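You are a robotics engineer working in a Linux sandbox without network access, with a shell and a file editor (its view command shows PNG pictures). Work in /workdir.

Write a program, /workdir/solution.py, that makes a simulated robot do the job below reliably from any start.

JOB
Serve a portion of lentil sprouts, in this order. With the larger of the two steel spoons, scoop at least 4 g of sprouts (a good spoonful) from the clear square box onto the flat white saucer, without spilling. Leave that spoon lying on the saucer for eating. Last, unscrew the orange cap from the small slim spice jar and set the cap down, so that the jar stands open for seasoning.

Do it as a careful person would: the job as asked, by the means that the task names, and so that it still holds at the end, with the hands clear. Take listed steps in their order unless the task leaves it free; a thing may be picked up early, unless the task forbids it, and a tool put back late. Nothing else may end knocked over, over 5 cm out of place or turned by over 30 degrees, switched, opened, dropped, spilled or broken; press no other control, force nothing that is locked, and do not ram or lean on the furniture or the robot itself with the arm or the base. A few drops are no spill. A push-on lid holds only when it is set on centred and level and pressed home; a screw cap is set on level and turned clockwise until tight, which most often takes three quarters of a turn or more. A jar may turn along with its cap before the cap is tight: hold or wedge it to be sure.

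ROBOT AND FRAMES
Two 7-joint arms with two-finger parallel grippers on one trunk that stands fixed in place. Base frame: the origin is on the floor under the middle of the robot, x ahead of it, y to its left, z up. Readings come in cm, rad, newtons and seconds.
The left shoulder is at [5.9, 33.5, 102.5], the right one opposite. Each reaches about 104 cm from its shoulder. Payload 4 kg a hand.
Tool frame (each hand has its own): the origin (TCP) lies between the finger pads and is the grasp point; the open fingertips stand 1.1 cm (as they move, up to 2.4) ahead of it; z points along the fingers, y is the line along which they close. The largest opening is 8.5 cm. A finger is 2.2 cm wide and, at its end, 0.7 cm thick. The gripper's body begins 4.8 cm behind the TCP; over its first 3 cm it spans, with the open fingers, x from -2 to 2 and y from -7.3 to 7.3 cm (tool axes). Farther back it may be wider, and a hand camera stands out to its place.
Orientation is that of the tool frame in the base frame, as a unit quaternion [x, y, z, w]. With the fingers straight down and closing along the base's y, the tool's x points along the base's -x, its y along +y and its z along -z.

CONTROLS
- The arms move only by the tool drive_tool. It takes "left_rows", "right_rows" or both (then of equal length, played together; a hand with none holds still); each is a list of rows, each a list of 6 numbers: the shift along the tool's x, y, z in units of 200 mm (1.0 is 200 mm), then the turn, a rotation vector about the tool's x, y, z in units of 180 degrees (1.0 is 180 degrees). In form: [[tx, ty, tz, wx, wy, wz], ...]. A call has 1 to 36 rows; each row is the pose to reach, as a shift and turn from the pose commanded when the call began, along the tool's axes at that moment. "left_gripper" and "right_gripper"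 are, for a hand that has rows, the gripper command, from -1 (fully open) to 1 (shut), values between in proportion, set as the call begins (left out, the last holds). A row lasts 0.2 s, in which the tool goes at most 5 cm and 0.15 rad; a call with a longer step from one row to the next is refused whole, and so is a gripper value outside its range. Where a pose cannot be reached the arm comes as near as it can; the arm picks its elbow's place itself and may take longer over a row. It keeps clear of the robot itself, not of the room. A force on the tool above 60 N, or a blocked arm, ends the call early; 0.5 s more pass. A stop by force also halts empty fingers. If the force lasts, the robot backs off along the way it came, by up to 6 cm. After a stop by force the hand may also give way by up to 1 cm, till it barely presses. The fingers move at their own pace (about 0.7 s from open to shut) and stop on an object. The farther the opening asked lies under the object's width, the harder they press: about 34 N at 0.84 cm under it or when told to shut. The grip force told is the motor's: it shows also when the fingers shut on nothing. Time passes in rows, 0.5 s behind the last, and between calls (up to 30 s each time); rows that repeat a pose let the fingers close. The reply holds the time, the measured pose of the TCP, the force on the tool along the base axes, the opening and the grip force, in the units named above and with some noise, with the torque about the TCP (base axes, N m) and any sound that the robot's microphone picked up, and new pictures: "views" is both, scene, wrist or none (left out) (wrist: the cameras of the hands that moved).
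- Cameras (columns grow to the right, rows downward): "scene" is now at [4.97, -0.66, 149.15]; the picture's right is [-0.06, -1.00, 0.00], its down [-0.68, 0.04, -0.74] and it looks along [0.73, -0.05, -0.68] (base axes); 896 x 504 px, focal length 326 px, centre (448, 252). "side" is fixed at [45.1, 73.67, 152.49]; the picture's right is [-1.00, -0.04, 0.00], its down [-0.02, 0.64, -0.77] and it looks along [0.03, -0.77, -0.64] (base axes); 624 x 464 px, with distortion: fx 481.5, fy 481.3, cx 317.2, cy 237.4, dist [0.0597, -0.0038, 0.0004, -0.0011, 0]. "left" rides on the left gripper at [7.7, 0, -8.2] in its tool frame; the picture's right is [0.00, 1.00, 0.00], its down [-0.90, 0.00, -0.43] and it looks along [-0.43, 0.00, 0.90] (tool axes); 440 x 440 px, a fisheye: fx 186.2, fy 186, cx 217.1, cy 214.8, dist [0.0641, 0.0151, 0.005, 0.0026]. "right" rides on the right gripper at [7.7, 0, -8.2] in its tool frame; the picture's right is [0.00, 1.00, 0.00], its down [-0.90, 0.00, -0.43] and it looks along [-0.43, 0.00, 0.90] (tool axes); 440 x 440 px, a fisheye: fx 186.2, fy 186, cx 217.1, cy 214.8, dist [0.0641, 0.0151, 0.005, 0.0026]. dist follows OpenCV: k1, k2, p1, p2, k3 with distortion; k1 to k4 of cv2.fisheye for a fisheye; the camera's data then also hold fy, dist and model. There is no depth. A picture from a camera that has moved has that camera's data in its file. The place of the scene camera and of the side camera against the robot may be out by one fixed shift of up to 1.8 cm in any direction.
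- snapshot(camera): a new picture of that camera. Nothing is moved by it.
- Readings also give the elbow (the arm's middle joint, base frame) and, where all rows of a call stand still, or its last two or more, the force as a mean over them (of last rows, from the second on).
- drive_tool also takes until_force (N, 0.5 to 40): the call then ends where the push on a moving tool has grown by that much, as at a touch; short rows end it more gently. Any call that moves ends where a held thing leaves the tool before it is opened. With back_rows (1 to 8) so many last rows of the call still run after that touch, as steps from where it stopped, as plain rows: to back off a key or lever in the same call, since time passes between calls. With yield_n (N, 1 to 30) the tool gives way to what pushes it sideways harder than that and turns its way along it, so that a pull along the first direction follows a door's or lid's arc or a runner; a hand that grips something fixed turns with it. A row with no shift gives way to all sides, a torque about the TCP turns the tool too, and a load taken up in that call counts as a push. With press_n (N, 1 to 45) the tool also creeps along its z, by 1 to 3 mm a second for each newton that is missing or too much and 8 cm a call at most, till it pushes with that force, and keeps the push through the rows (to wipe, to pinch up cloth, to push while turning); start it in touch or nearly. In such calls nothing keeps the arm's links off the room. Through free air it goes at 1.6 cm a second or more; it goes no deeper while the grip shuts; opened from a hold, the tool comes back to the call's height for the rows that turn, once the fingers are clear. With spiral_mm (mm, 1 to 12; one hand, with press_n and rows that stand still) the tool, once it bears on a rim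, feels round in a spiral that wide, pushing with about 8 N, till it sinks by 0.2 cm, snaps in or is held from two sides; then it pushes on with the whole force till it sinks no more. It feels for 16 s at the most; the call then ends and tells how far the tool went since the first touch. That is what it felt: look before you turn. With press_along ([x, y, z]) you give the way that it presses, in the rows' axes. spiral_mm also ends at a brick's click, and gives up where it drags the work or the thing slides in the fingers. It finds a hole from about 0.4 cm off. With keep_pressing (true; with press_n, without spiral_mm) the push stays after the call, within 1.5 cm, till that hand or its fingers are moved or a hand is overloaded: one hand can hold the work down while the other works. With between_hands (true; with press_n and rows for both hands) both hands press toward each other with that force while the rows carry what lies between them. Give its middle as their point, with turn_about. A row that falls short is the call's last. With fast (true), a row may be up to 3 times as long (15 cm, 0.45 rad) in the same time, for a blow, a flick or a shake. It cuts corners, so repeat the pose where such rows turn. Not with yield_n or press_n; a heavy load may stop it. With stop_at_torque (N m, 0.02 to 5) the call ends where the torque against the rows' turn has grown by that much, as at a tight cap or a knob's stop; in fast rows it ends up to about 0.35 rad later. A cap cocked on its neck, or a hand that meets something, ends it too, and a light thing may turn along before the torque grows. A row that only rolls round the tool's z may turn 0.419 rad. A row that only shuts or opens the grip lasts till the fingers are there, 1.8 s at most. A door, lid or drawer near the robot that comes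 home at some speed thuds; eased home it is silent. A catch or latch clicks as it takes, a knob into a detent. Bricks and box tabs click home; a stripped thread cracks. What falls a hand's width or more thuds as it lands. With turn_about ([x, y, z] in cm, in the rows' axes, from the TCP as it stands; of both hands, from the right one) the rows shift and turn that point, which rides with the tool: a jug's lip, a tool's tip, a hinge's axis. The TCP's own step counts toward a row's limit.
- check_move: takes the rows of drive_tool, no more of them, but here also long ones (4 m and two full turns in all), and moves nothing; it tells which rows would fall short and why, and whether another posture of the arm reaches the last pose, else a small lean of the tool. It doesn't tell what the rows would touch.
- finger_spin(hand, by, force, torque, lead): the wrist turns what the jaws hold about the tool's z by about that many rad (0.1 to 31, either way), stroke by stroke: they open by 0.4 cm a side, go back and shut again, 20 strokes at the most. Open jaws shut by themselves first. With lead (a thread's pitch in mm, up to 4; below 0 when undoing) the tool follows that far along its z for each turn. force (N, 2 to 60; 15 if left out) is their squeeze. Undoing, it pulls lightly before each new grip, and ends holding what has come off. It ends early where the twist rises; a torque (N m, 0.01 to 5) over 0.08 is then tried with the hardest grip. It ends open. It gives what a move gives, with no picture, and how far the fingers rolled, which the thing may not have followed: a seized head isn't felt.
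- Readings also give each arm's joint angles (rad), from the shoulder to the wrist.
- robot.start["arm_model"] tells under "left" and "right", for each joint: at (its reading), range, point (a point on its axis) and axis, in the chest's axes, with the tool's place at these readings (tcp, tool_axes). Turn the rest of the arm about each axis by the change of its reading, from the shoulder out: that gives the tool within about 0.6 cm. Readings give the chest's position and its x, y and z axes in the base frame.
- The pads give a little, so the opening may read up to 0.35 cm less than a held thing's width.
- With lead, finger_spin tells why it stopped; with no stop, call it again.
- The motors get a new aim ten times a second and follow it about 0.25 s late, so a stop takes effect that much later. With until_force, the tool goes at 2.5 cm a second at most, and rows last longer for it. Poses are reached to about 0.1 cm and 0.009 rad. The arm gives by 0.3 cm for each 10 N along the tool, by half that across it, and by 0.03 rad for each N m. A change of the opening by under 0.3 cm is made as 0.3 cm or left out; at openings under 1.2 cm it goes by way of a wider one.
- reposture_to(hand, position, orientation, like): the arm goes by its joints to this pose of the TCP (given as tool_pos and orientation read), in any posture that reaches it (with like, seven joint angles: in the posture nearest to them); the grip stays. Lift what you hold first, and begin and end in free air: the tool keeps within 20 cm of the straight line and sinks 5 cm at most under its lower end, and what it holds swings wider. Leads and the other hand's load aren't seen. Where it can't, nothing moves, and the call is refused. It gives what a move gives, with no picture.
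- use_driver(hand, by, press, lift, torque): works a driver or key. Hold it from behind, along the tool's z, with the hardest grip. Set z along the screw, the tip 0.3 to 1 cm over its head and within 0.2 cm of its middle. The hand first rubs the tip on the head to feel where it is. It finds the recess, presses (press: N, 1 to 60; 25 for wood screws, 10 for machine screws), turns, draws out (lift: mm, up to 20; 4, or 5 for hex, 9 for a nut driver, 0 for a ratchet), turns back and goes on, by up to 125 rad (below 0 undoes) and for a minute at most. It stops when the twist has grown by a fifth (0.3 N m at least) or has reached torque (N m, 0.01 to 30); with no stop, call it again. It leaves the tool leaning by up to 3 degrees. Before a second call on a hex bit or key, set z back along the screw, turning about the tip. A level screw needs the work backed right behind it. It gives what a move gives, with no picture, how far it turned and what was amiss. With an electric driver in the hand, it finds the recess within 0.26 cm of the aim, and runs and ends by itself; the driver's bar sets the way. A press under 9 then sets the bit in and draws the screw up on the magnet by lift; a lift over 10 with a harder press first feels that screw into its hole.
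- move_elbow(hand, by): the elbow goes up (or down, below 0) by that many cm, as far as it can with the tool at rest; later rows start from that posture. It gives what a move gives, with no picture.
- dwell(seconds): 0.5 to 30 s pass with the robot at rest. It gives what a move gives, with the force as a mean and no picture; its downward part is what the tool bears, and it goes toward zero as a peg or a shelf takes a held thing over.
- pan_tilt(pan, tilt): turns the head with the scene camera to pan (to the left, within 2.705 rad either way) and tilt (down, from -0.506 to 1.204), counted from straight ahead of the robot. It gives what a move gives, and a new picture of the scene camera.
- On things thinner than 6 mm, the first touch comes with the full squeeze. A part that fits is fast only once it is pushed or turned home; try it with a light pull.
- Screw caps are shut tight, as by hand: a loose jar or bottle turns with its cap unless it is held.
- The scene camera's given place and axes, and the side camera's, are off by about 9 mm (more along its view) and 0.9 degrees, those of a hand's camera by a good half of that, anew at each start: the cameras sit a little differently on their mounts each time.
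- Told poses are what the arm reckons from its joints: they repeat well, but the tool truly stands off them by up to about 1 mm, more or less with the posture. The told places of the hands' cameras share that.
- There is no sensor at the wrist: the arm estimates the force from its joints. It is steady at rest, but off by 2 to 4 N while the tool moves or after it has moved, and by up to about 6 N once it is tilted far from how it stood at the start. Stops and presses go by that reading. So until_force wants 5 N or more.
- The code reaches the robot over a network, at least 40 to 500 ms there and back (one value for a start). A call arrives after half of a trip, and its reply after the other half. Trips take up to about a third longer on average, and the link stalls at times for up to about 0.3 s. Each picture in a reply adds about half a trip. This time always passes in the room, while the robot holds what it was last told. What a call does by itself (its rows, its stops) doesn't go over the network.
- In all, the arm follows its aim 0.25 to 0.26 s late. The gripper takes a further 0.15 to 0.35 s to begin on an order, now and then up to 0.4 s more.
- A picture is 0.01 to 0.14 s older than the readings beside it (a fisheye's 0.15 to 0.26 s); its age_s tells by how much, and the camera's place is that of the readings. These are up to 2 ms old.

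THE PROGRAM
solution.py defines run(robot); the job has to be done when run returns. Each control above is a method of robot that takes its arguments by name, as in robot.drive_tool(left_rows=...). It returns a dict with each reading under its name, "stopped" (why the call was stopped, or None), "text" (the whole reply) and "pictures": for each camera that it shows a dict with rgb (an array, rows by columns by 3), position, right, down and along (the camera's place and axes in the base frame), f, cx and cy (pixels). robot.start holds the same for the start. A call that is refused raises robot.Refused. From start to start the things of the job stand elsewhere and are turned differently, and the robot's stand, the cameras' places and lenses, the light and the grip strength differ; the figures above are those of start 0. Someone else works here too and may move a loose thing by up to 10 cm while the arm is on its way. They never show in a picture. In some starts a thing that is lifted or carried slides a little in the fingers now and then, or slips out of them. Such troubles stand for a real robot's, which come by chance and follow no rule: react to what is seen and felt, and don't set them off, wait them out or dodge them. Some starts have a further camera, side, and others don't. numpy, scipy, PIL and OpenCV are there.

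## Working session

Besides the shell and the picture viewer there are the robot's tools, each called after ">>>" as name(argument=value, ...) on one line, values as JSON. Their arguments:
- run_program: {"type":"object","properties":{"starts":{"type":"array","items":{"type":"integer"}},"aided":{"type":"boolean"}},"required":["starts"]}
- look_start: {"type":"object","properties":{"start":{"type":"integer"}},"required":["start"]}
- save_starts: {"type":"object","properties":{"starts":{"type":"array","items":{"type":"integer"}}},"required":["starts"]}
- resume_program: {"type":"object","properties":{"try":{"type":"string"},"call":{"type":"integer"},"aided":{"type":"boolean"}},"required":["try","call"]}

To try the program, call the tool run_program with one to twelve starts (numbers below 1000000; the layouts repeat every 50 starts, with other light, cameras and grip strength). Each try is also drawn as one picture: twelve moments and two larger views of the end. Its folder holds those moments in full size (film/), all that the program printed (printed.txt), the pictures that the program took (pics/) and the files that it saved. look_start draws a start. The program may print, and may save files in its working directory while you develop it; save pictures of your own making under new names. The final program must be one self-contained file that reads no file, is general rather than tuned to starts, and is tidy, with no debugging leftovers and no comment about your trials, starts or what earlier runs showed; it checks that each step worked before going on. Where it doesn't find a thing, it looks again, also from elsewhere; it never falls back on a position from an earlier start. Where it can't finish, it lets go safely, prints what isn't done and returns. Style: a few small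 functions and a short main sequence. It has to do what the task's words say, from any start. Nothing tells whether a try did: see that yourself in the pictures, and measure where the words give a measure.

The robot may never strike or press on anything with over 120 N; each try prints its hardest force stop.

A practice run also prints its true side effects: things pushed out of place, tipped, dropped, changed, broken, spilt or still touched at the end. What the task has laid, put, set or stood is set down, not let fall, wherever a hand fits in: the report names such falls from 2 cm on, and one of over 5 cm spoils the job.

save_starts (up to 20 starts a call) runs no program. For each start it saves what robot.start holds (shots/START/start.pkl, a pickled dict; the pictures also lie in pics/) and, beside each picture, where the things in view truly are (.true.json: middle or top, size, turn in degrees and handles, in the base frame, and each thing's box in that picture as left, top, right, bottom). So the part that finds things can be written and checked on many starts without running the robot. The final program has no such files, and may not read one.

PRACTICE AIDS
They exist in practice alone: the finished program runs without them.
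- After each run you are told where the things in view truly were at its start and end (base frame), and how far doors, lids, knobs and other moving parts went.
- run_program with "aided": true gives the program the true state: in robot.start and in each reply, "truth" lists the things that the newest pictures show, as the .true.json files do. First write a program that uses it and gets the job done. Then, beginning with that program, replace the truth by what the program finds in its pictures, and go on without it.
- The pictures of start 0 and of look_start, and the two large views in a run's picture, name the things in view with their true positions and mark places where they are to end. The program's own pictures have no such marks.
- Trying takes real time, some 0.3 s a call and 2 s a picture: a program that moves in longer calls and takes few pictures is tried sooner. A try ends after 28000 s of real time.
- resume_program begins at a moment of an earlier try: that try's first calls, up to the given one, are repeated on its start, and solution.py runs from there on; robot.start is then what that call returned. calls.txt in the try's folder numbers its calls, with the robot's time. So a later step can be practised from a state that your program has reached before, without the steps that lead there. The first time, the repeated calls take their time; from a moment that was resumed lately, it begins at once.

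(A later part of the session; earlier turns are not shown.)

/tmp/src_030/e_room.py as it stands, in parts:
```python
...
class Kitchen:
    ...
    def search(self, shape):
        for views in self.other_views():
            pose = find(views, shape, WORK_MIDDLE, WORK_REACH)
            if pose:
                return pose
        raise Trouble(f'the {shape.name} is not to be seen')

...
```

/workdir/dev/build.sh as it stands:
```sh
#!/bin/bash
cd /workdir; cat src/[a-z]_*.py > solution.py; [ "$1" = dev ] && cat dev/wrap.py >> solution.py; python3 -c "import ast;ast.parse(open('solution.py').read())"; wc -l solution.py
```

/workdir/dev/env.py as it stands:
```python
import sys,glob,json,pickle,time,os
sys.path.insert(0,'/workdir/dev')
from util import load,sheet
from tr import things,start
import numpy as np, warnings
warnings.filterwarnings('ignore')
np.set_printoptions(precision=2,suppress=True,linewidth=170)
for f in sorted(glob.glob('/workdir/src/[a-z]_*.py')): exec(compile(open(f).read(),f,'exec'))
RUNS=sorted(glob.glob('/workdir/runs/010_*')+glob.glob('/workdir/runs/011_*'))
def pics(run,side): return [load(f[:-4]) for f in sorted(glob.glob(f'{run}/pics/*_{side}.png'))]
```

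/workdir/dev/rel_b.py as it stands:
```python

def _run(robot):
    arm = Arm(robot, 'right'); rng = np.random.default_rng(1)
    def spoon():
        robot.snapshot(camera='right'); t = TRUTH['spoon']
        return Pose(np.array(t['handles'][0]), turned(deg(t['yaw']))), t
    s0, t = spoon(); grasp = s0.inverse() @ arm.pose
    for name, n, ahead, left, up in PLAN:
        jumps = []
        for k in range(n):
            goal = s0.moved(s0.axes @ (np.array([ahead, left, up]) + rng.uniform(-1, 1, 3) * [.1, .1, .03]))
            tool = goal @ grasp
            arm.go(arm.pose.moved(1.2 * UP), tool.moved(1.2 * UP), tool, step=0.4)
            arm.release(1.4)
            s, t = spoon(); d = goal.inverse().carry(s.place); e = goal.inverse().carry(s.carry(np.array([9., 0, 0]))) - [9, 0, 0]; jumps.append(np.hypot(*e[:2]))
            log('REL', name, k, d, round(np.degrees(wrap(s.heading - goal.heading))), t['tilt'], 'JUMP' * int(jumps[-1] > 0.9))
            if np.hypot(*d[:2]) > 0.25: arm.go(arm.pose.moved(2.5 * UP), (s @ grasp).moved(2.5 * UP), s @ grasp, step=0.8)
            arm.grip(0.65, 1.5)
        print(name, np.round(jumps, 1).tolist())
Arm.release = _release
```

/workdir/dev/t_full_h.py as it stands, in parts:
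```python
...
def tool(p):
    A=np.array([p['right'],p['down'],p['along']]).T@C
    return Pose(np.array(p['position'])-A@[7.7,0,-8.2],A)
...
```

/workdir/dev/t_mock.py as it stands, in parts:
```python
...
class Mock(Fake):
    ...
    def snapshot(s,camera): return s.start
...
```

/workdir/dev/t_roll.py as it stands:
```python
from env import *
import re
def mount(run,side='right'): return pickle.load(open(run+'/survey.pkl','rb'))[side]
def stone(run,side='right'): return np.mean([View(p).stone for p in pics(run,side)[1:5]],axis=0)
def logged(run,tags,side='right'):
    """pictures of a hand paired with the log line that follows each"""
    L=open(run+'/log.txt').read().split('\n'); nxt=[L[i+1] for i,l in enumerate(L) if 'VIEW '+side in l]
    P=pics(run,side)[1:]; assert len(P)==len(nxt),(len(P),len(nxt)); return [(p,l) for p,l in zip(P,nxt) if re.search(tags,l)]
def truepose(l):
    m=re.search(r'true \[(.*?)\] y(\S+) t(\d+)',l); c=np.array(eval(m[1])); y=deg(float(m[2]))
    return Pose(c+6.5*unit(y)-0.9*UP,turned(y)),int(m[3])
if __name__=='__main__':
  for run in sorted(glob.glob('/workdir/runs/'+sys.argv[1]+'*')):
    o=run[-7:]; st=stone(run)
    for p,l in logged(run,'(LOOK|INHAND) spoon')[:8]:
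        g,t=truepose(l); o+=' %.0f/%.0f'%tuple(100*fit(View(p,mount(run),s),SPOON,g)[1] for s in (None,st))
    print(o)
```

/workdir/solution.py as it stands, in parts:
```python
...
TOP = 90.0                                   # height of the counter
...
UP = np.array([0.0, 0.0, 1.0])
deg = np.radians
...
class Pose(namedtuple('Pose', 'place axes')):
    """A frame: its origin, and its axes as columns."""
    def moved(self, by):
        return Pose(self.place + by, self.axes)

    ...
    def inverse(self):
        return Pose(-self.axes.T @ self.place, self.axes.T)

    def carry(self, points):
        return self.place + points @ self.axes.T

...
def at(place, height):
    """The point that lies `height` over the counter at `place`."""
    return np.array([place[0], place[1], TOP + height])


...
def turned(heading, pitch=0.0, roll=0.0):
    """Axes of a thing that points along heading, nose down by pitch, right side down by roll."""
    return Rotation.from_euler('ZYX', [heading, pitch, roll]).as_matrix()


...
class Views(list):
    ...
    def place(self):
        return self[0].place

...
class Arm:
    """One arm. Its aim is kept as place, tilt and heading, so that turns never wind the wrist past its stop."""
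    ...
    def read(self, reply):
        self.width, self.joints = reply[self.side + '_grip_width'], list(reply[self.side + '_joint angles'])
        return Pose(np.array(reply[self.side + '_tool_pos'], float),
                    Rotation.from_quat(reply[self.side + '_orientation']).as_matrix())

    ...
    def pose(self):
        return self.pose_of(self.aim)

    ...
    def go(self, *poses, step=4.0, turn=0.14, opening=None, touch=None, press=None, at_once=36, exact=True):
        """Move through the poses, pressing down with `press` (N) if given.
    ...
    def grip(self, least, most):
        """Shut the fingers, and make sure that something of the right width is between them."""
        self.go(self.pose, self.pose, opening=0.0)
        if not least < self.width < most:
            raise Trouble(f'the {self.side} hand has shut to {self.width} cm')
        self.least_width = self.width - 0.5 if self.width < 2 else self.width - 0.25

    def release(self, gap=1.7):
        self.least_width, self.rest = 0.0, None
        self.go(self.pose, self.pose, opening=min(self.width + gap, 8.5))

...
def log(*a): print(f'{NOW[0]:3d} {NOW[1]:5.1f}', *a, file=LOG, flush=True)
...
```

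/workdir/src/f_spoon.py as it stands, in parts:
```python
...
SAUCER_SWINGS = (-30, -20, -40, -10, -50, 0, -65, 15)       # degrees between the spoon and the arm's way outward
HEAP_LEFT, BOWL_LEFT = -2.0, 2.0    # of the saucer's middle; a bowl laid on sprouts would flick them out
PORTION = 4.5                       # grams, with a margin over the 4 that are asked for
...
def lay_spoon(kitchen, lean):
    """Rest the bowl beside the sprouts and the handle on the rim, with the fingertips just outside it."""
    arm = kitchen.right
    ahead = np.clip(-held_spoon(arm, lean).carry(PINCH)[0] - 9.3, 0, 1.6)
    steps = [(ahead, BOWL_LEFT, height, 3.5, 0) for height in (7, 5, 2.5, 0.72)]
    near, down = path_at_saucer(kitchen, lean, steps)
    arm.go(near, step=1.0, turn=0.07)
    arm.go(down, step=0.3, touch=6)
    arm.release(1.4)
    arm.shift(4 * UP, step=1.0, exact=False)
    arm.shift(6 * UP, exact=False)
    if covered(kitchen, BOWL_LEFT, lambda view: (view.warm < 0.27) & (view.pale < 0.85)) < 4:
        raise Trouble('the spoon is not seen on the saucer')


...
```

```bash
cd /workdir; head -30 runs/038_start273/log.txt | cut -c1-170; python3 - <<'E'
import cv2,numpy as np,glob
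F=sorted(glob.glob('runs/038_start273/pics/*_right.png')); print(F[-6:])
ims=[cv2.resize(cv2.imread(f)[40:330,100:340],None,fx=1.6,fy=1.6,interpolation=cv2.INTER_CUBIC) for f in F[-4:]]
cv2.imwrite('/tmp/a.png',np.hstack(ims))
E
```

```text
  2 169.0   go r 13 [42.74 20.92 93.93] w 1.08 F [-0. -0.  2.] Tz 0.18 q [ 0.39  0.85 -1.  ] el 135  
  3 170.6   go r 3 [42.75 20.89 94.06] w 2.44 F [ 0. -0.  2.] Tz 0.17 q [ 0.39  0.86 -1.  ] el 135  
  4 170.6 REL A 0 [-0.02 -0.12 -0.23] 0 8 
  5 172.6   go r 3 [42.75 20.88 94.05] w 1.08 F [ 0. -0.  2.] Tz 0.17 q [ 0.39  0.86 -1.  ] el 135  
  6 175.2   go r 10 [42.9  20.79 94.03] w 1.08 F [-0. -0.  1.] Tz 0.17 q [ 0.39  0.86 -0.99] el 135  
  7 176.8   go r 3 [42.9  20.79 94.03] w 2.44 F [-0. -0.  1.] Tz 0.17 q [ 0.39  0.86 -0.99] el 135  
  8 176.8 REL A 1 [-0.05 -0.12 -0.25] 0 3 
  9 178.8   go r 3 [42.9  20.79 94.03] w 1.08 F [-0. -1.  1.] Tz 0.15 q [ 0.39  0.86 -0.99] el 135  
 10 181.4   go r 10 [42.88 20.83 94.04] w 1.08 F [-0. -1.  2.] Tz 0.26 q [ 0.39  0.86 -0.99] el 135  
 11 183.0   go r 3 [42.88 20.83 94.04] w 2.44 F [-1. -1.  2.] Tz 0.25 q [ 0.39  0.86 -0.99] el 135  
 12 183.0 REL A 2 [-0.09 -0.01 -0.25] 0 3 
 13 184.7   go r 3 [42.88 20.83 94.04] w 1.08 F [-1. -1.  2.] Tz 0.25 q [ 0.39  0.86 -0.99] el 135  
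 14 187.3   go r 10 [42.66 20.85 94.04] w 1.08 F [-0. -1.  2.] Tz 0.26 q [ 0.39  0.86 -1.  ] el 135  
 15 188.9   go r 3 [42.66 20.85 94.04] w 2.44 F [-0. -1.  2.] Tz 0.27 q [ 0.39  0.86 -1.  ] el 135  
 16 188.9 REL A 3 [-0.12 -0.01 -0.35] 0 3 
 17 190.4   go r 3 [42.65 20.85 94.05] w 0.0 F [-0. -1.  2.] Tz 0.26 q [ 0.39  0.86 -1.  ] el 135 stopped in row 2 (right hand): the held thing left the tool; the command
 17 190.4 TEXT time: 190.4 | left_tool_pos: [29.97, 49.97, 114.02] | left_orientation: [0.9, -0.435, -0.001, -0.002] | left_wrist_force: [-0.7, -2.4, 1.4] | left_mean for
 17 190.4 TROUBLE the right hand was stopped: stopped in row 2 (right hand): the held thing left the tool; the commanded pose is now the measured one
 17 190.4 Traceback (most recent call last):
  File "solution.py", line 1295, in run
    try: _run(Proxy(robot))
         ~~~~^^^^^^^^^^^^^^
  File "solution.py", line 1315, in _run
    arm.grip(0.65, 1.5)
    ~~~~~~~~^^^^^^^^^^^
  File "solution.py", line 516, in grip
    self.go(self.pose, self.pose, opening=0.0)
    ~~~~~~~^^^^^^^^^^^^^^^^^^^^^^^^^^^^^^^^^^^
  File "solution.py", line 508, in go
    raise Trouble(f'the {self.side} hand was stopped: {stopped or "out of reach"}')
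['runs/038_start273/pics/116_right.png', 'runs/038_start273/pics/119_right.png', 'runs/038_start273/pics/124_right.png', 'runs/038_start273/pics/129_right.png', 'runs/038_start273/pics/133_right.png']
```

View /tmp/a.png

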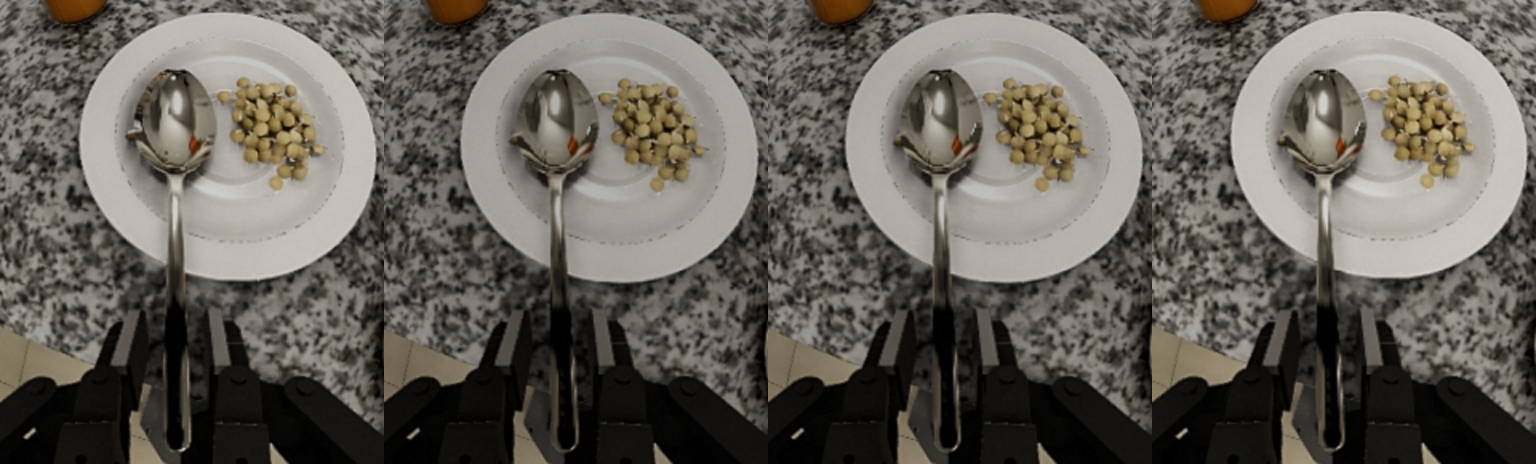

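```bash
cd /workdir; python3 - <<'E'
s=open('dev/rel_b.py').read()
s=s.replace("            arm.grip(0.65, 1.5)","            elif d[2] < -0.08: arm.go(s @ grasp)\n            arm.grip(0.65, 1.5)")
open('dev/rel_b.py','w').write(s)
E
dev/build.sh dev; cat dev/rel_b.py >> solution.py; echo "PLAN = [('B',14,0,.7,0.08),('A',10,-.8,.8,-0.05),('C',8,-1.0,-.1,-0.1),('D',10,0,0,0)]" >> solution.py
```

```text
1297 solution.py
```

>>> resume_program(try="034_start273", call=93, aided=true)

```text
start 273: the program ran to its end; ended at 438 s after 184 calls; force stops 0; side effects: spoon is still touched; picture: runs/039_start273/film.png
truly, at the start (base frame, cm): spoon middle [65.4, -18.0, 90.9], turned 138.0 degrees; sprout box middle [50.0, 3.0, 93.3], turned -90.0 degrees; saucer middle [53.6, 21.6, 90.9], turned 90.0 degrees; spice jar middle [61.0, 34.0, 95.0], turned 127.0 degrees; lid middle [61.0, 34.0, 99.4], turned 127.0 degrees; kitchen scale tare button middle [68.9, -43.7, 91.9], slid to -0.0 (shut 0.0, open 0.2); tumbler middle [69.0, 45.0, 94.6], turned -90.0 degrees
truly, at the end (base frame, cm): spoon middle [48.4, 21.8, 91.8], turned 17.0 degrees; sprout box middle [50.0, 3.0, 93.3], turned -90.0 degrees; saucer middle [53.6, 21.6, 90.9], turned 90.0 degrees; spice jar middle [61.0, 34.0, 95.0], turned 127.0 degrees; lid middle [61.0, 34.0, 99.4], turned 127.0 degrees; tumbler middle [69.0, 45.0, 94.6], turned -90.0 degrees; top counter drawer middle [62.7, 53.0, 77.8], slid to 0.0 (shut 0.0, open 47.5); teaspoon middle [67.0, 55.0, 90.7], turned 10.0 degrees; oil bottle middle [88.4, 24.3, 99.6], turned -70.0 degrees
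truly, parts that move: kitchen scale tare button slides from 0 (shut) to 2 (open) mm: -0 at the start, -0 to -0 on the way, -0 at the end; top counter drawer slides from 0 (shut) to 475 (open) mm: 0 at the start, 0 to 0 on the way, 0 at the end
B [0.1, 0.2, 0.1, 0.1, 0.1, 0.2, 0.0, 0.1, 0.1, 0.1, 0.1, 0.1, 0.0, 0.2]
A [0.1, 0.1, 0.0, 0.1, 0.2, 0.1, 0.2, 0.1, 0.1, 0.1]
C [0.1, 0.0, 0.1, 0.0, 0.0, 0.0, 0.1, 0.0]
D [0.2, 0.2, 0.1, 0.1, 0.1, 0.3, 0.2, 0.3, 0.4, 0.4]
```

```bash
cd /workdir/dev; cat > t_pre2.py <<'E'
from t_roll import *
rows=[]
for name in sys.argv[1:]:
    run='/workdir/runs/'+name; tiles=[]
    got=logged(run,'.'); i=[k for k,(p,l) in enumerate(got) if ' PRE ' in l][-1]
    for p,l in [got[i-4],got[i-3],got[i-1],got[i],got[i+1]]:
        im=cv2.resize(np.ascontiguousarray(p['rgb'][50:240,130:330]).astype(np.uint8),None,fx=1.5,fy=1.5,interpolation=cv2.INTER_CUBIC)
        cv2.putText(im,name+' '+l.split()[2],(3,280),0,.45,(255,0,0),1); tiles.append(im)
    rows.append(np.hstack(tiles))
cv2.imwrite('/tmp/a.png',np.vstack(rows)[...,::-1])
E
python3 t_pre2.py 030_start173 029_start109 030_start227 034_start273
```

```text
(no output)
```

View /tmp/a.png

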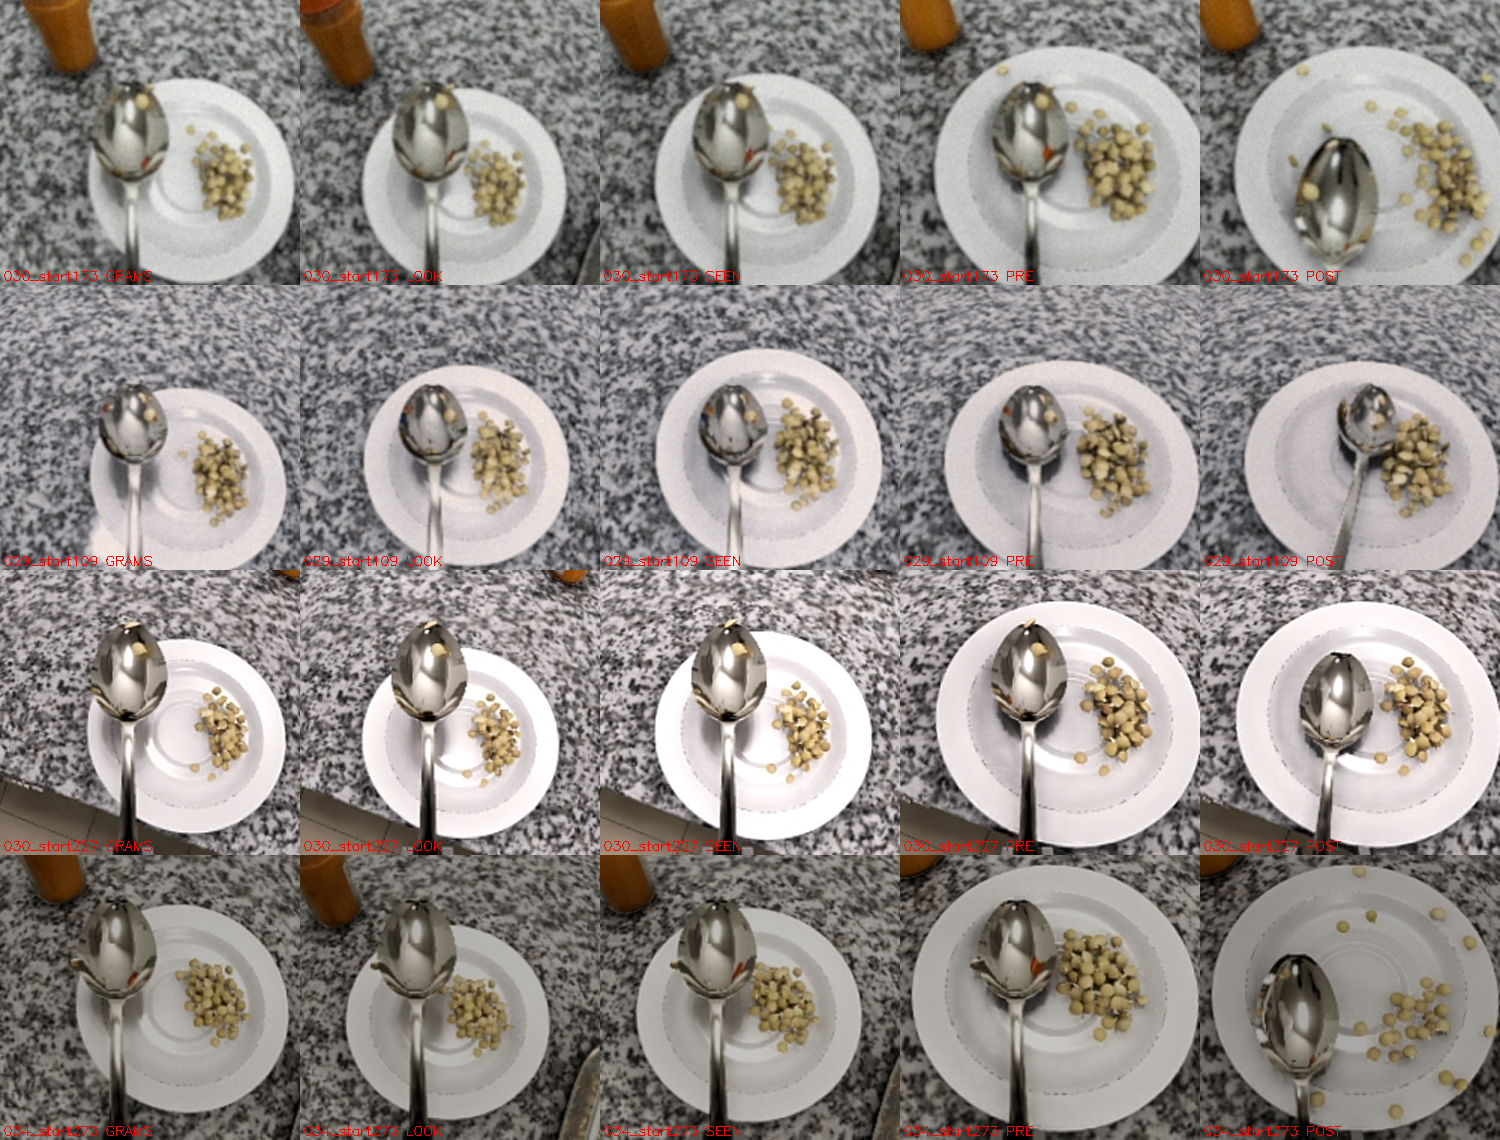

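```bash
cd /workdir; cat > dev/rel_c.py <<'E'

def _run(robot):
    arm = Arm(robot, 'right'); rng = np.random.default_rng(SEED)
    def spoon():
        robot.snapshot(camera='right'); t = TRUTH['spoon']
        return Pose(np.array(t['handles'][0]), turned(deg(t['yaw']))), t
    s0, t = spoon(); grasp = s0.inverse() @ arm.pose; rows = []
    for k in range(N):
        c = np.array(TRUTH['saucer']['centre'])
        a, ahead, left, up = rng.uniform(*TURN), rng.uniform(*AHEAD), rng.uniform(*LEFT), rng.uniform(-0.1, 0.2)
        h = s0.heading + deg(a); axes = turned(h)
        goal = Pose(at(c, s0.place[2] - TOP + up + 0.13 * (ahead - 1.7)) + axes @ [ahead - 9.15, left, 0], axes); tool = goal @ grasp
        try:
            arm.go(arm.pose.moved(1.2 * UP), tool.moved(1.2 * UP), tool, step=0.4)
            arm.release(1.4)
            s, t = spoon(); d = goal.inverse().carry(s.place); e = goal.inverse().carry(s.carry(np.array([9., 0, 0]))) - [9, 0, 0]
            rows.append((a, ahead, left, up, *e, t['tilt'])); log('REL', k, np.array(rows[-1]))
        except Trouble: arm.release(1.4); s, t = spoon(); d = np.ones(3)
        for _ in range(4):
            try:
                if np.hypot(*d[:2]) > 0.3: arm.go(arm.pose.moved(2.5 * UP), (s @ grasp).moved(2.5 * UP), s @ grasp, step=0.8, opening=2.6)
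                else: arm.go(s @ grasp)
                arm.grip(0.65, 1.5); break
            except Trouble: arm.least_width = 0; arm.go(arm.pose, arm.pose, opening=2.6); s, t = spoon(); s = s.moved(-0.1 * UP); d = np.ones(3)
        else: break
    print(len(rows), 'releases')
Arm.release = _release
E
dev/build.sh dev; cat dev/rel_c.py >> solution.py; echo "SEED, N, TURN, AHEAD, LEFT = 1, 220, (-5, 20), (0, 2.1), (1.6, 2.9)" >> solution.py
```

```text
1297 solution.py
```

>>> resume_program(try="034_start273", call=93, aided=true)

```text
start 273: the program ran to its end; ended at 1905 s after 1101 calls; force stops 0; side effects: spoon is still touched; picture: runs/040_start273/film.png
truly, at the start (base frame, cm): spoon middle [65.4, -18.0, 90.9], turned 138.0 degrees; sprout box middle [50.0, 3.0, 93.3], turned -90.0 degrees; saucer middle [53.6, 21.6, 90.9], turned 90.0 degrees; spice jar middle [61.0, 34.0, 95.0], turned 127.0 degrees; lid middle [61.0, 34.0, 99.4], turned 127.0 degrees; kitchen scale tare button middle [68.9, -43.7, 91.9], slid to -0.0 (shut 0.0, open 0.2); tumbler middle [69.0, 45.0, 94.6], turned -90.0 degrees
truly, at the end (base frame, cm): spoon middle [47.6, 21.9, 91.7], turned 22.0 degrees; sprout box middle [50.2, 2.7, 93.3], turned -90.0 degrees; saucer middle [53.6, 21.7, 90.9], turned 89.0 degrees; spice jar middle [61.0, 34.0, 95.0], turned 127.0 degrees; lid middle [61.0, 34.0, 99.4], turned 127.0 degrees; tumbler middle [69.0, 45.0, 94.6], turned -90.0 degrees; top counter drawer middle [62.7, 53.0, 77.8], slid to 0.0 (shut 0.0, open 47.5); teaspoon middle [67.0, 55.0, 90.7], turned 10.0 degrees
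truly, parts that move: kitchen scale tare button slides from 0 (shut) to 2 (open) mm: -0 at the start, -0 to -0 on the way, -0 at the end; top counter drawer slides from 0 (shut) to 475 (open) mm: 0 at the start, 0 to 0 on the way, 0 at the end
220 releases
```

```bash
cd /workdir; cat > dev/t_map.py <<'E'
import sys,re,numpy as np,cv2,glob
R=np.array([[float(v) for v in re.search(r'\[(.*)\]',l)[1].split()] for l in open(f'/workdir/runs/{sys.argv[1]}/log.txt') if ' REL ' in l])
J=np.hypot(R[:,4],R[:,5]); np.set_printoptions(precision=2,suppress=True,linewidth=150)
for k in np.argsort(-J)[:14]: print(k,R[k])
im=np.full((520,760,3),255,np.uint8)
for r,j in zip(R,J): cv2.circle(im,(int(20+r[1]*330),int(500-(r[2]-1.5)*330)),int(2+min(j,2)*22),(0,0,255) if j>.5 else (200,0,0),1)
F=sorted(glob.glob(f'/workdir/runs/{sys.argv[1]}/pics/*_right.png'),key=lambda f:int(f.split('/')[-1].split('_')[0]))
cv2.imwrite('/tmp/a.png',np.hstack([im,cv2.resize(cv2.imread(F[-1]),(520,520))]))
E
python3 dev/t_map.py 040_start273; grep -c TROUBLE runs/040_start273/log.txt
```

```text
153 [16.54  1.94  2.82  0.08 -0.52 -0.27 -0.21  6.  ]
58 [ 6.28  2.01  2.84  0.14 -0.31 -0.46 -0.28  5.  ]
42 [ 0.03  2.08  2.59  0.01 -0.21 -0.39 -0.06  6.  ]
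162 [14.98  1.87  2.87  0.01 -0.2  -0.32 -0.13  5.  ]
94 [-1.94  2.03  2.5   0.15 -0.21 -0.31 -0.19  5.  ]
7 [-0.98  2.04  2.27 -0.07 -0.06 -0.36  0.02  6.  ]
146 [10.8   2.06  2.55  0.15 -0.25 -0.2  -0.2   6.  ]
98 [ 4.6   2.07  2.13 -0.01 -0.15 -0.27 -0.04  5.  ]
95 [ 3.94  1.98  2.66  0.19 -0.21 -0.22 -0.23  5.  ]
73 [-3.36  2.03  2.44  0.18 -0.21 -0.18 -0.23  5.  ]
19 [11.84  1.93  2.67  0.17 -0.25 -0.1  -0.2   6.  ]
40 [ 4.75  2.05  2.41  0.11 -0.18 -0.2  -0.15  5.  ]
187 [17.84  2.04  2.53  0.16 -0.17 -0.2  -0.21  5.  ]
59 [11.79  1.77  2.82 -0.09 -0.18 -0.19 -0.02  6.  ]
0
```

View /tmp/a.png

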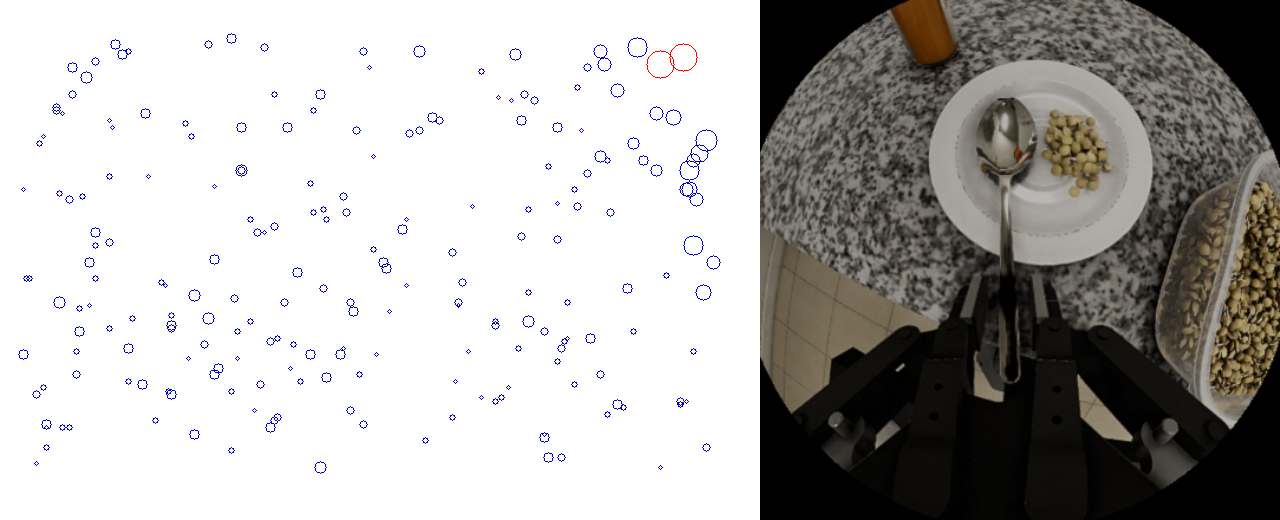

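```bash
cd /workdir; python3 - <<'E'
p='src/f_spoon.py'; s=open(p).read()
s=s.replace("- 9.3, 0, 1.6)","- 9.3, 0, 0.9)")
s=s.replace('''"""Rest the bowl beside the sprouts and the handle on the rim, with the fingertips just outside it."""''','''"""Rest the bowl on the flat beside the sprouts and the handle on the rim, with the fingertips outside it."""''')
s=s.replace("HEAP_LEFT, BOWL_LEFT = -2.0, 2.0    # of the saucer's middle; a bowl laid on sprouts would flick them out","HEAP_LEFT, BOWL_LEFT = -2.0, 2.1    # of the saucer's middle")
open(p,'w').write(s)
E
dev/build.sh dev; python3 dev/lint.py; cat src/b_view.py src/c_find.py src/e_room.py
```

```text
1297 solution.py
undefined set()
unused {'spoon_press'}
unused methods []
long []
# ---------------------------------------------------------------- pictures

class View:
    """A picture with its camera.

    `mount` is a correction (shift, turn) in the camera's own axes, `stone` the counter's colour in that camera.
    """

    def __init__(self, picture, mount=np.zeros(6), stone=None):
        self.picture = picture
        self.place, self.axes = camera_pose(picture, mount)
        self.rgb = np.asarray(picture['rgb'], np.float32)
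        smooth = cv2.GaussianBlur(self.rgb, (0, 0), 3)
        self.clear = np.ones(self.rgb.shape[:2], np.float32)
        if stone is None:
            stone = np.nanmedian(self.sample(smooth, grid((64, 0), (22, 45), 1.0, 0.0)), axis=(0, 1))
        self.stone = stone
        lit = ((smooth / stone).max(2) > 0.3).astype(np.uint8)
        self.clear = cv2.erode(lit, np.ones((5, 5))).astype(np.float32)      # not the black fingers or the lens's rim
        colour = cv2.GaussianBlur(self.rgb, (0, 0), 0.8) / stone
        red, green, blue = np.log(colour + 0.08).transpose(2, 0, 1)
        self.light = colour.mean(2)                  # 1 is the counter's brightness
        self.pale = colour.min(2)
        self.warm = (red + green) / 2 - blue         # 0 is the counter's tint
        self.red = red - green

    def project(self, points):
        lens = self.picture
        x, y, z = np.moveaxis((points - self.place) @ self.axes.T, -1, 0)
        if lens.get('model') == 'fisheye':
            across = np.hypot(x, y) + 1e-9
            angle = np.arctan2(across, z)
            scale = angle * np.polyval([*lens['dist'][::-1], 1], angle ** 2) / across
        else:
            scale = 1 / np.maximum(z, 1e-3)
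        return lens['f'] * x * scale + lens['cx'], lens.get('fy', lens['f']) * y * scale + lens['cy']

    def sample(self, image, points):
        """The image's values at points in the room; nan where the camera can't see them."""
        if image.ndim == 3:
            return np.stack([self.sample(image[..., k], points) for k in range(3)], -1)
        u, v = self.project(points)
        seen = map_coordinates(self.clear, [v, u], order=0) > 0
        return np.where(seen, map_coordinates(image, [v, u], order=1), np.nan)


class Views(list):
    """Several views taken as one, in which a point has the mean of the values that they give it."""

    @property
    def place(self):
        return self[0].place

    def sample(self, images, points):
        values = np.ma.masked_invalid([view.sample(image, points) for view, image in zip(self, images)])
        return values.mean(0).filled(np.nan)


def camera_pose(picture, mount):
    axes = np.array([picture['right'], picture['down'], picture['along']], float)
    return picture['position'] + mount[:3] @ axes, Rotation.from_rotvec(mount[3:]).as_matrix() @ axes


def grid(middle, reach, step, height):
    """A level grid of points, indexed by x and then y."""
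    x, y = (middle[k] + step * np.arange(-int(reach[k] / step), int(reach[k] / step) + 1) for k in (0, 1))
    return np.stack(np.broadcast_arrays(x[:, None], y[None, :], TOP + height), -1)


def stone_matches(one, other, middle, step=0.125, half=14, search=20):
    """Pairs of places where two views put the same patch of the counter's pattern."""
    points = grid(middle, (24, 24), step, 0.0)
    a, b = (view.sample(view.light, points).astype(np.float32) for view in (one, other))
    wide = half + search
    for i, j in itertools.product(range(wide, len(a) - wide, 2 * half), repeat=2):
        patch = a[i - half:i + half + 1, j - half:j + half + 1]
        area = b[i - wide:i + wide + 1, j - wide:j + wide + 1]
        if np.isnan(patch).any() or np.isnan(area).mean() > 0.2 or patch.std() < 0.06:
            continue
        fit = cv2.matchTemplate(np.nan_to_num(area, nan=1.0), patch, cv2.TM_CCOEFF_NORMED)
        m, n = np.unravel_index(fit.argmax(), fit.shape)
        if fit[m, n] > 0.6 and 0 < min(m, n) and max(m, n) < 2 * search:
            peak = [0.5 * (lo - hi) / (lo - 2 * mid + hi) for lo, mid, hi in (fit[m - 1:m + 2, n], fit[m, n - 1:n + 2])]
            yield points[i, j], points[i, j] + step * np.array([m - search + peak[0], n - search + peak[1], 0])


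def calibrate(pictures, middle):
    """How a hand camera truly sits: the mount with which its pictures of the counter agree."""
    def on_counter(picture, rays, mount):
        place, axes = camera_pose(picture, mount)
        rays = rays @ axes
        return (place + rays * (TOP - place[2]) / rays[:, 2:])[:, :2]

    mount = np.zeros(6)
    for _ in range(2):
        pairs = []
        for one, other in itertools.combinations([View(picture, mount) for picture in pictures], 2):
            found = np.reshape(list(stone_matches(one, other, middle)), (-1, 2, 3))
            pairs.append([(view.picture, (found[:, k] - view.place) @ view.axes.T)
                          for k, view in enumerate((one, other))])

        def misfit(guess):
            gaps = [(on_counter(*a, guess) - on_counter(*b, guess)).ravel() for a, b in pairs]
            return np.concatenate(gaps + [guess * [0.1, 0.1, 0.1, 6, 6, 6]])
        result = least_squares(misfit, mount, loss='soft_l1', f_scale=0.2, x_scale=[1, 1, 1, 0.02, 0.02, 0.02])
        result = least_squares(misfit, result.x, loss='cauchy', f_scale=0.05, x_scale=[1, 1, 1, 0.02, 0.02, 0.02])
        mount = result.x
    return mount, int((np.abs(result.fun) < 0.1).sum() // 2)


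# ---------------------------------------------------------------- finding things

def handle_height(along):
    return np.interp(along, [-16, -9.2, -4.5], [0.3, 0.9, 1.6])


def spoon_outline(eye):
    """Edge points and outward normals of the large spoon; its origin lies under the middle of the bowl."""
    around = ring(1.0, 28)[np.r_[11:-1:-1, 27:16:-1]]
    along = np.linspace(-15.2, -4.0, 12)
    half = np.interp(along, [-16, -11.5, -6.5], [0.6, 0.55, 0.35])
    left, outward = np.c_[along, half, handle_height(along)], around * [1.95, 2.95, 0]
    end, bowl = [[-15.95, 0, 0.3]], around * [2.95, 1.95, 0] + 1.3 * UP
    outward /= np.linalg.norm(outward, axis=1, keepdims=True)
    return (np.vstack([end, left, bowl, left[::-1] * [1, -1, 1], end]),
            np.vstack([[-1, 0, 0], [[0, 1, 0]] * 12, outward, [[0, -1, 0]] * 12, [-1, 0, 0]]))


def drum_outline(radius, low, high):
    """The outline of an upright cylinder as an eye sees it."""
    def outline(eye):
        normals = ring(1.0)
        return radius * normals + np.where(normals @ eye > radius, low, high)[:, None] * UP, normals
    return outline


def surround(image):
    """The median of the pixels around each."""
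    return cv2.medianBlur(np.clip(100 * image + 50.5, 0, 255).astype(np.uint8), 21).astype(np.float32) / 100 - 0.5


def steel(view):
    """Steel mirrors the warm tint of the room, or glints white in narrow streaks; a broad glare is none of it."""
    bright = view.light / np.maximum(surround(view.light), 0.8)
    white = np.clip((surround(view.warm) - view.warm) / 0.05 - 0.5, 0, 1.5) * np.clip((bright - 1) / 0.2, 0, 1)
    glint = np.clip((bright - 1.4) / 0.25, 0, 1.5) + white
    broad = cv2.morphologyEx(view.light, cv2.MORPH_OPEN, cv2.getStructuringElement(cv2.MORPH_ELLIPSE, (17, 17)))
    return np.minimum(np.maximum(view.warm / 0.1, -0.5) + glint, 1.2) * (cv2.dilate(broad, np.ones((9, 9))) < 1.45)


def sprouts(view):
    return np.clip((view.warm - 0.08) / 0.2, 0, 1)


def steel_on_sprouts(views):
    return [steel(view) - 1.7 * np.clip((view.warm - 0.2) / 0.1, 0, 1) for view in views]


def china(view):
    return np.clip((view.pale - 1) / 0.4, 0, 1)


def steel_on_china(view):
    """The spoon, full or empty, against the saucer."""
    return np.clip(view.warm / 0.1, -0.5, 1) - china(view)


def orange(view):
    """Strong on the cap's top and on the spice, strongest on the cap's ribbed side."""
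    hue = np.minimum(view.red, view.warm - view.red / 2)
    return np.clip((hue - 0.05) / 0.25, 0, 1) + np.clip((hue - 0.5) / 0.6, 0, 0.5)


# How a thing looks: its outline, the tint in which it stands out, the height of its outline, how far
# to each side of the edge the tint is compared at first and at last, its headings, the least rating.
Shape = namedtuple('Shape', 'name outline tint height gap fine_gap headings need')
SPOON = Shape('spoon', spoon_outline, steel, 1.0, 0.55, 0.25, tuple(deg(range(0, 360, 5))), 0.4)
BOX = Shape('sprout box', drum_outline(8.3, 2.0, 3.0), sprouts, 2.5, 1.8, 0.9, (0.0,), 0.4)
SAUCER = Shape('saucer', drum_outline(7.5, 1.8, 1.8), china, 1.8, 1.0, 0.3, (0.0,), 0.4)
JAR = Shape('spice jar', drum_outline(1.95, 8.5, 10.3), orange, 9.4, 0.7, 0.15, (0.0,), 0.35)


def contrast(view, tint, points, normals, gap):
    """By how much the tint is stronger just inside each edge point than just outside it."""
    return view.sample(tint, points - gap * normals) - view.sample(tint, points + gap * normals)


def rating(contrasts):
    """How well an outline is borne out, judged by its weaker stretches."""
    if np.isnan(contrasts).mean() > 0.45:
        return 0.0
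    stretches = [np.nanmean(part) for part in np.array_split(contrasts, 8) if not np.isnan(part).all()]
    return float(np.mean(sorted(stretches)[:5]))


def fit(view, shape, guess, freedom=None):
    """The pose near a guess that suits the picture best, and its rating.

    `freedom` bounds the search: three shifts and three turns in the thing's own axes.
    """
    if freedom is None:
        freedom = [1.2 * shape.gap, 1.2 * shape.gap, 0, 0, 0, 0.1 * (len(shape.headings) > 1)]
    tint, pose = shape.tint(view), guess
    points, normals = shape.outline(guess.inverse().carry(view.place))
    pivot = points.mean(0)
    steps = np.array(list(itertools.product(*[np.linspace(-s, s, 5) if s else [0] for s in freedom])))
    for k in range(6):
        shifts, turns = steps[:, :3] / 2 ** k, Rotation.from_rotvec(steps[:, 3:] / 2 ** k).as_matrix()
        places, axes = pose.carry(shifts + pivot - turns @ pivot), pose.axes @ turns
        turning = axes.transpose(0, 2, 1)
        gap = max(shape.gap / 1.5 ** k, shape.fine_gap)
        best = np.nansum(contrast(view, tint, places[:, None] + points @ turning, normals @ turning, gap), 1).argmax()
        pose = Pose(places[best], axes[best])
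    gap = (shape.gap + shape.fine_gap) / 2
    return pose, rating(contrast(view, tint, pose.carry(points), normals @ pose.axes.T, gap))


def likely_poses(view, shape, middle, reach, count=6):
    """Poses at which every quarter of the shape's outline roughly matches a top view of the picture."""
    step = shape.gap / 2
    points, normals = shape.outline(np.zeros(3))
    size = int(np.linalg.norm(points[:, :2], axis=1).max() / step) + 5
    places = grid(middle, np.add(reach, size * step), step, shape.height)
    top_view = cv2.GaussianBlur(np.nan_to_num(view.sample(shape.tint(view), places)), (0, 0), 0.7)
    matches = []
    for heading in shape.headings:
        quarters = []
        for part in np.array_split(np.arange(len(points)), 4):
            kernel = np.zeros((2 * size + 1, 2 * size + 1), np.float32)
            for sign in (1, -1):
                cells = np.rint((points - sign * shape.gap * normals)[part] @ turned(heading).T / step).astype(int)
                np.add.at(kernel, (cells[:, 0] + size, cells[:, 1] + size), sign / len(part))
            quarters.append(cv2.filter2D(top_view, -1, kernel)[size:-size, size:-size])
        matches.append(np.sort(quarters, 0)[:3].mean(0))
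    best, which, places = np.max(matches, 0), np.argmax(matches, 0), places[size:-size, size:-size]
    for _ in range(count):
        cell = np.unravel_index(best.argmax(), best.shape)
        yield Pose(at(places[cell], 0), turned(shape.headings[which[cell]]))
        best[np.linalg.norm(places - places[cell], axis=2) < 2.0] = -np.inf


def find(views, shape, middle, reach):
    """The pose of a thing on the counter within reach of a place that the views bear out best; or None."""
    by_view = [[fit(view, shape, guess) for guess in likely_poses(view, shape, middle, reach)] for view in views]

    def support(found):
        near = [[rated for pose, rated in fits if apart(pose.place, found[0].place) < 2] for fits in by_view]
        return found[1] ** 3 + sum(max(ratings, default=0) ** 3 for ratings in near)
    sound = [found for fits in by_view for found in fits if found[1] >= shape.need]
    return max(sound, key=support)[0] if sound else None


def find_leaning(views, box):
    """The pose of a spoon that leans in the box, with its bowl in the sprouts and its handle on the rim; or None."""
    views, shape = Views(views), SPOON._replace(tint=steel_on_sprouts)
    tint, (points, normals) = shape.tint(views), shape.outline(views.place)
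    asides, tried = np.arange(-7, 7.1, 0.5), []
    crossings = np.c_[-np.sqrt(9.3 ** 2 - asides ** 2), asides, np.full_like(asides, BOX_RIM)]
    for heading, back, bowl_height in itertools.product(deg(range(0, 360, 5)), (5.5, 7, 9, 11), (3.2, 1.6)):
        axes = turned(heading, np.arcsin((BOX_RIM - 0.9 - bowl_height) / back))
        places = box.place + crossings @ turned(heading).T + axes @ [back, 0, -0.9]
        sums = np.nansum(contrast(views, tint, places[:, None] + points @ axes.T, normals @ axes.T, 0.6), 1)
        tried.append((sums.max(), len(tried), Pose(places[sums.argmax()], axes)))
    pose, _ = fit(views, shape, max(tried)[2], [1.2, 0.6, 0.8, 0, 0.08, 0.06])
    return pose if np.nanmean(contrast(views, tint, pose.carry(points), normals @ pose.axes.T, 0.6)) > 0.45 else None


def bare_counter(views):
    """A map of where the counter is bare, which is where the views agree on its pattern."""
    points = grid(WORK_MIDDLE, WORK_REACH, CELL, 0.0)
    tops = [view.sample(view.light, points).astype(np.float32) for view in views]
    tops = [top - cv2.GaussianBlur(np.nan_to_num(top, nan=1.0), (0, 0), 4) for top in tops]
    agreeing = seeing = 0
    for a, b in itertools.combinations(tops, 2):
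        first, second = (cv2.GaussianBlur(top * top, (0, 0), 3) for top in (a, b))
        both = np.max([cv2.GaussianBlur(a * np.roll(b, slip, (0, 1)), (0, 0), 3)
                       for slip in itertools.product((-1, 0, 1), repeat=2)], axis=0)
        agreeing += both > 0.6 * np.sqrt(first * second) + 0.0005
        seeing += np.isfinite(both)
    return cv2.medianBlur((agreeing >= np.clip(seeing, 1, 3)).astype(np.uint8), 7) > 0


def patches(views, tint, height, size):
    """A map of the patches, no smaller than a size, in which most views show a tint at a height."""
    points, cells = grid(WORK_MIDDLE, WORK_REACH, CELL, height), int(size / CELL)
    votes = sum(np.nan_to_num(np.sign(view.sample(tint(view), points) - 0.5)) for view in views)
    smooth = cv2.medianBlur((votes > 0).astype(np.uint8), cells // 2 | 1)
    return cv2.morphologyEx(smooth, cv2.MORPH_OPEN, np.ones((cells | 1, cells | 1))) > 0


def around(places, radius):
    """A map of what lies within a radius of some places."""
    points = grid(WORK_MIDDLE, WORK_REACH, CELL, 0.0)
    return np.any([np.linalg.norm((points - place)[..., :2], axis=2) < radius for place in places], axis=0)


def distance_to(marked):
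    """A function that tells how far places are from what is marked in a map."""
    distance, corner = distance_transform_edt(~marked) * CELL, np.subtract(WORK_MIDDLE, WORK_REACH)
    return lambda places: map_coordinates(distance, ((places[:, :2] - corner) / CELL).T, order=0, mode='nearest')


# ---------------------------------------------------------------- what stands where

BULK = {BOX: (9.6, BOX_RIM), SAUCER: (7.5, 3.0), JAR: (2.3, 10.4)}      # radius and height


class Kitchen:
    """The robot and what it knows of the things on the counter."""

    def __init__(self, robot):
        self.robot = robot
        self.left, self.right = Arm(robot, 'left'), Arm(robot, 'right')
        self.where = {}
        self.in_doubt = True                # whether things may stand otherwise than last surveyed
        self.served = 0.0                   # grams on the saucer
        self.jar_home = None                # where the jar stood when it was first taken
        self.cap_is_off = False

    def survey(self, shapes):
        """Calibrate the hand cameras, map the bare counter and find things."""
        views = self.both_sweeps()
        for shape in shapes:
            fallen = shape is SPOON and SPOON in self.where and find_leaning(views, self.where[BOX])
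            self.where[shape] = fallen or find(views, shape, WORK_MIDDLE, WORK_REACH) or self.search(shape)
        white = patches(views, china, 1.5, 5.0)
        self.bare = bare_counter(views) & ~white
        self.to_scale = distance_to(white & ~around([self.where[SAUCER].place], 10))
        self.in_doubt = False

    def sweep(self, arm):
        """Views of the arm's half of the counter from several sides; they calibrate its camera."""
        pictures = []
        for x, y, heading, lean in ((50, 42, -1.4, 0.3), (39, 24, 0.0, 0.4), (52, 10, 1.0, 0.0), (63, 18, 0.0, 0.4)):
            arm.go(Pose(at((x, y * arm.sign), 21), hand(heading * arm.sign, lean)), opening=8.5)
            self.robot.dwell(seconds=0.5)
            pictures.append(arm.view().picture)
        mount, matches = calibrate(pictures, (56, 25 * arm.sign))
        if matches > 25:
            arm.mount = mount
        arm.stone = np.mean([View(picture).stone for picture in pictures], axis=0)
        return [View(picture, arm.mount, arm.stone) for picture in pictures]

    def both_sweeps(self):
        self.left.park()
        self.right.park()
        views = self.sweep(self.left)
        self.left.park()
        return views + self.sweep(self.right)

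    def other_views(self):
        """Views from ever other places: the hands' if they are free, and the head's."""
        if self.right.rest is None:
            yield self.both_sweeps()
            self.right.park()
        for pan in (0.0, -0.45, 0.45):
            yield [View(self.robot.pan_tilt(pan=pan, tilt=0.8)['pictures']['scene'])]

    def search(self, shape):
        for views in self.other_views():
            pose = find(views, shape, WORK_MIDDLE, WORK_REACH)
            if pose:
                return pose
        raise Trouble(f'the {shape.name} is not to be seen')

    def look(self, arm, shape):
        """Find a thing again with a hand's camera; returns how far off it is from where it was expected."""
        before, view = self.where[shape], arm.view()
        pose, rated = fit(view, shape, before)
        if rated < shape.need + 0.2:
            other = find([view], shape, before.place, (14, 14))
            if other and (rated < 0.75 * shape.need or fit(view, shape, other)[1] > rated + 0.15):
                pose = other
            elif rated < 0.75 * shape.need:
                return np.inf
        self.where[shape] = pose
        ends = np.array([[0, 0, 0], [-15 * (shape is SPOON), 0, 0]])
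        return np.linalg.norm(pose.carry(ends) - before.carry(ends), axis=1).max()

    def room(self, points, but=None):
        """The least distance from points to the things that stand on the counter."""
        least = np.maximum(self.to_scale(points) + 0.5, points[:, 2] - TOP - 2).min()
        for shape, (radius, height) in BULK.items():
            if shape is not but:
                x, y, z = (points - self.where[shape].place).T
                least = min(least, np.maximum(np.hypot(x, y) - radius, z - height).min())
        return least

    def free_ground(self, vacated, radius):
        """A function that tells how much bare counter lies around places, once a thing has vacated some."""
        return distance_to(~(self.bare | around(vacated, radius)))

    def find_again(self, arm, shape):
        """Look for a thing that is not where it was expected: from here, from higher up, and from elsewhere."""
        if np.isinf(self.look(arm, shape)):
            arm.shift(6 * UP, exact=False)
            if np.isinf(self.look(arm, shape)):
                self.where[shape] = self.search(shape)

    def approach(self, arm, shape, plan, opening=None, slack=1.5):
        """Close in on a thing, looking at it at every stage, and plan anew when it stands elsewhere.

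        plan() gives the stages, as tool poses in the thing's frame, and what else it has chosen,
        which is returned.
        """
        hidden = False                      # whether the thing has proved to be there where a near view misses it
        for _ in range(6):
            stages, chosen = plan()
            for k, stage in enumerate(stages):
                arm.go(self.where[shape] @ stage, step=2.0 if k or arm.rest else 4.0, opening=opening)
                off = self.look(arm, shape)
                if off > (1.5 if k + 1 < len(stages) else slack) and not (hidden and np.isinf(off)):
                    break
            else:
                return chosen
            arm.rise(stages[0].place[2])
            expected = self.where[shape]
            if np.isinf(off):
                self.find_again(arm, shape)
            hidden = np.isinf(off) and apart(expected.place, self.where[shape].place) < 1
        raise Trouble(f'the hand does not get to the {shape.name}')
```

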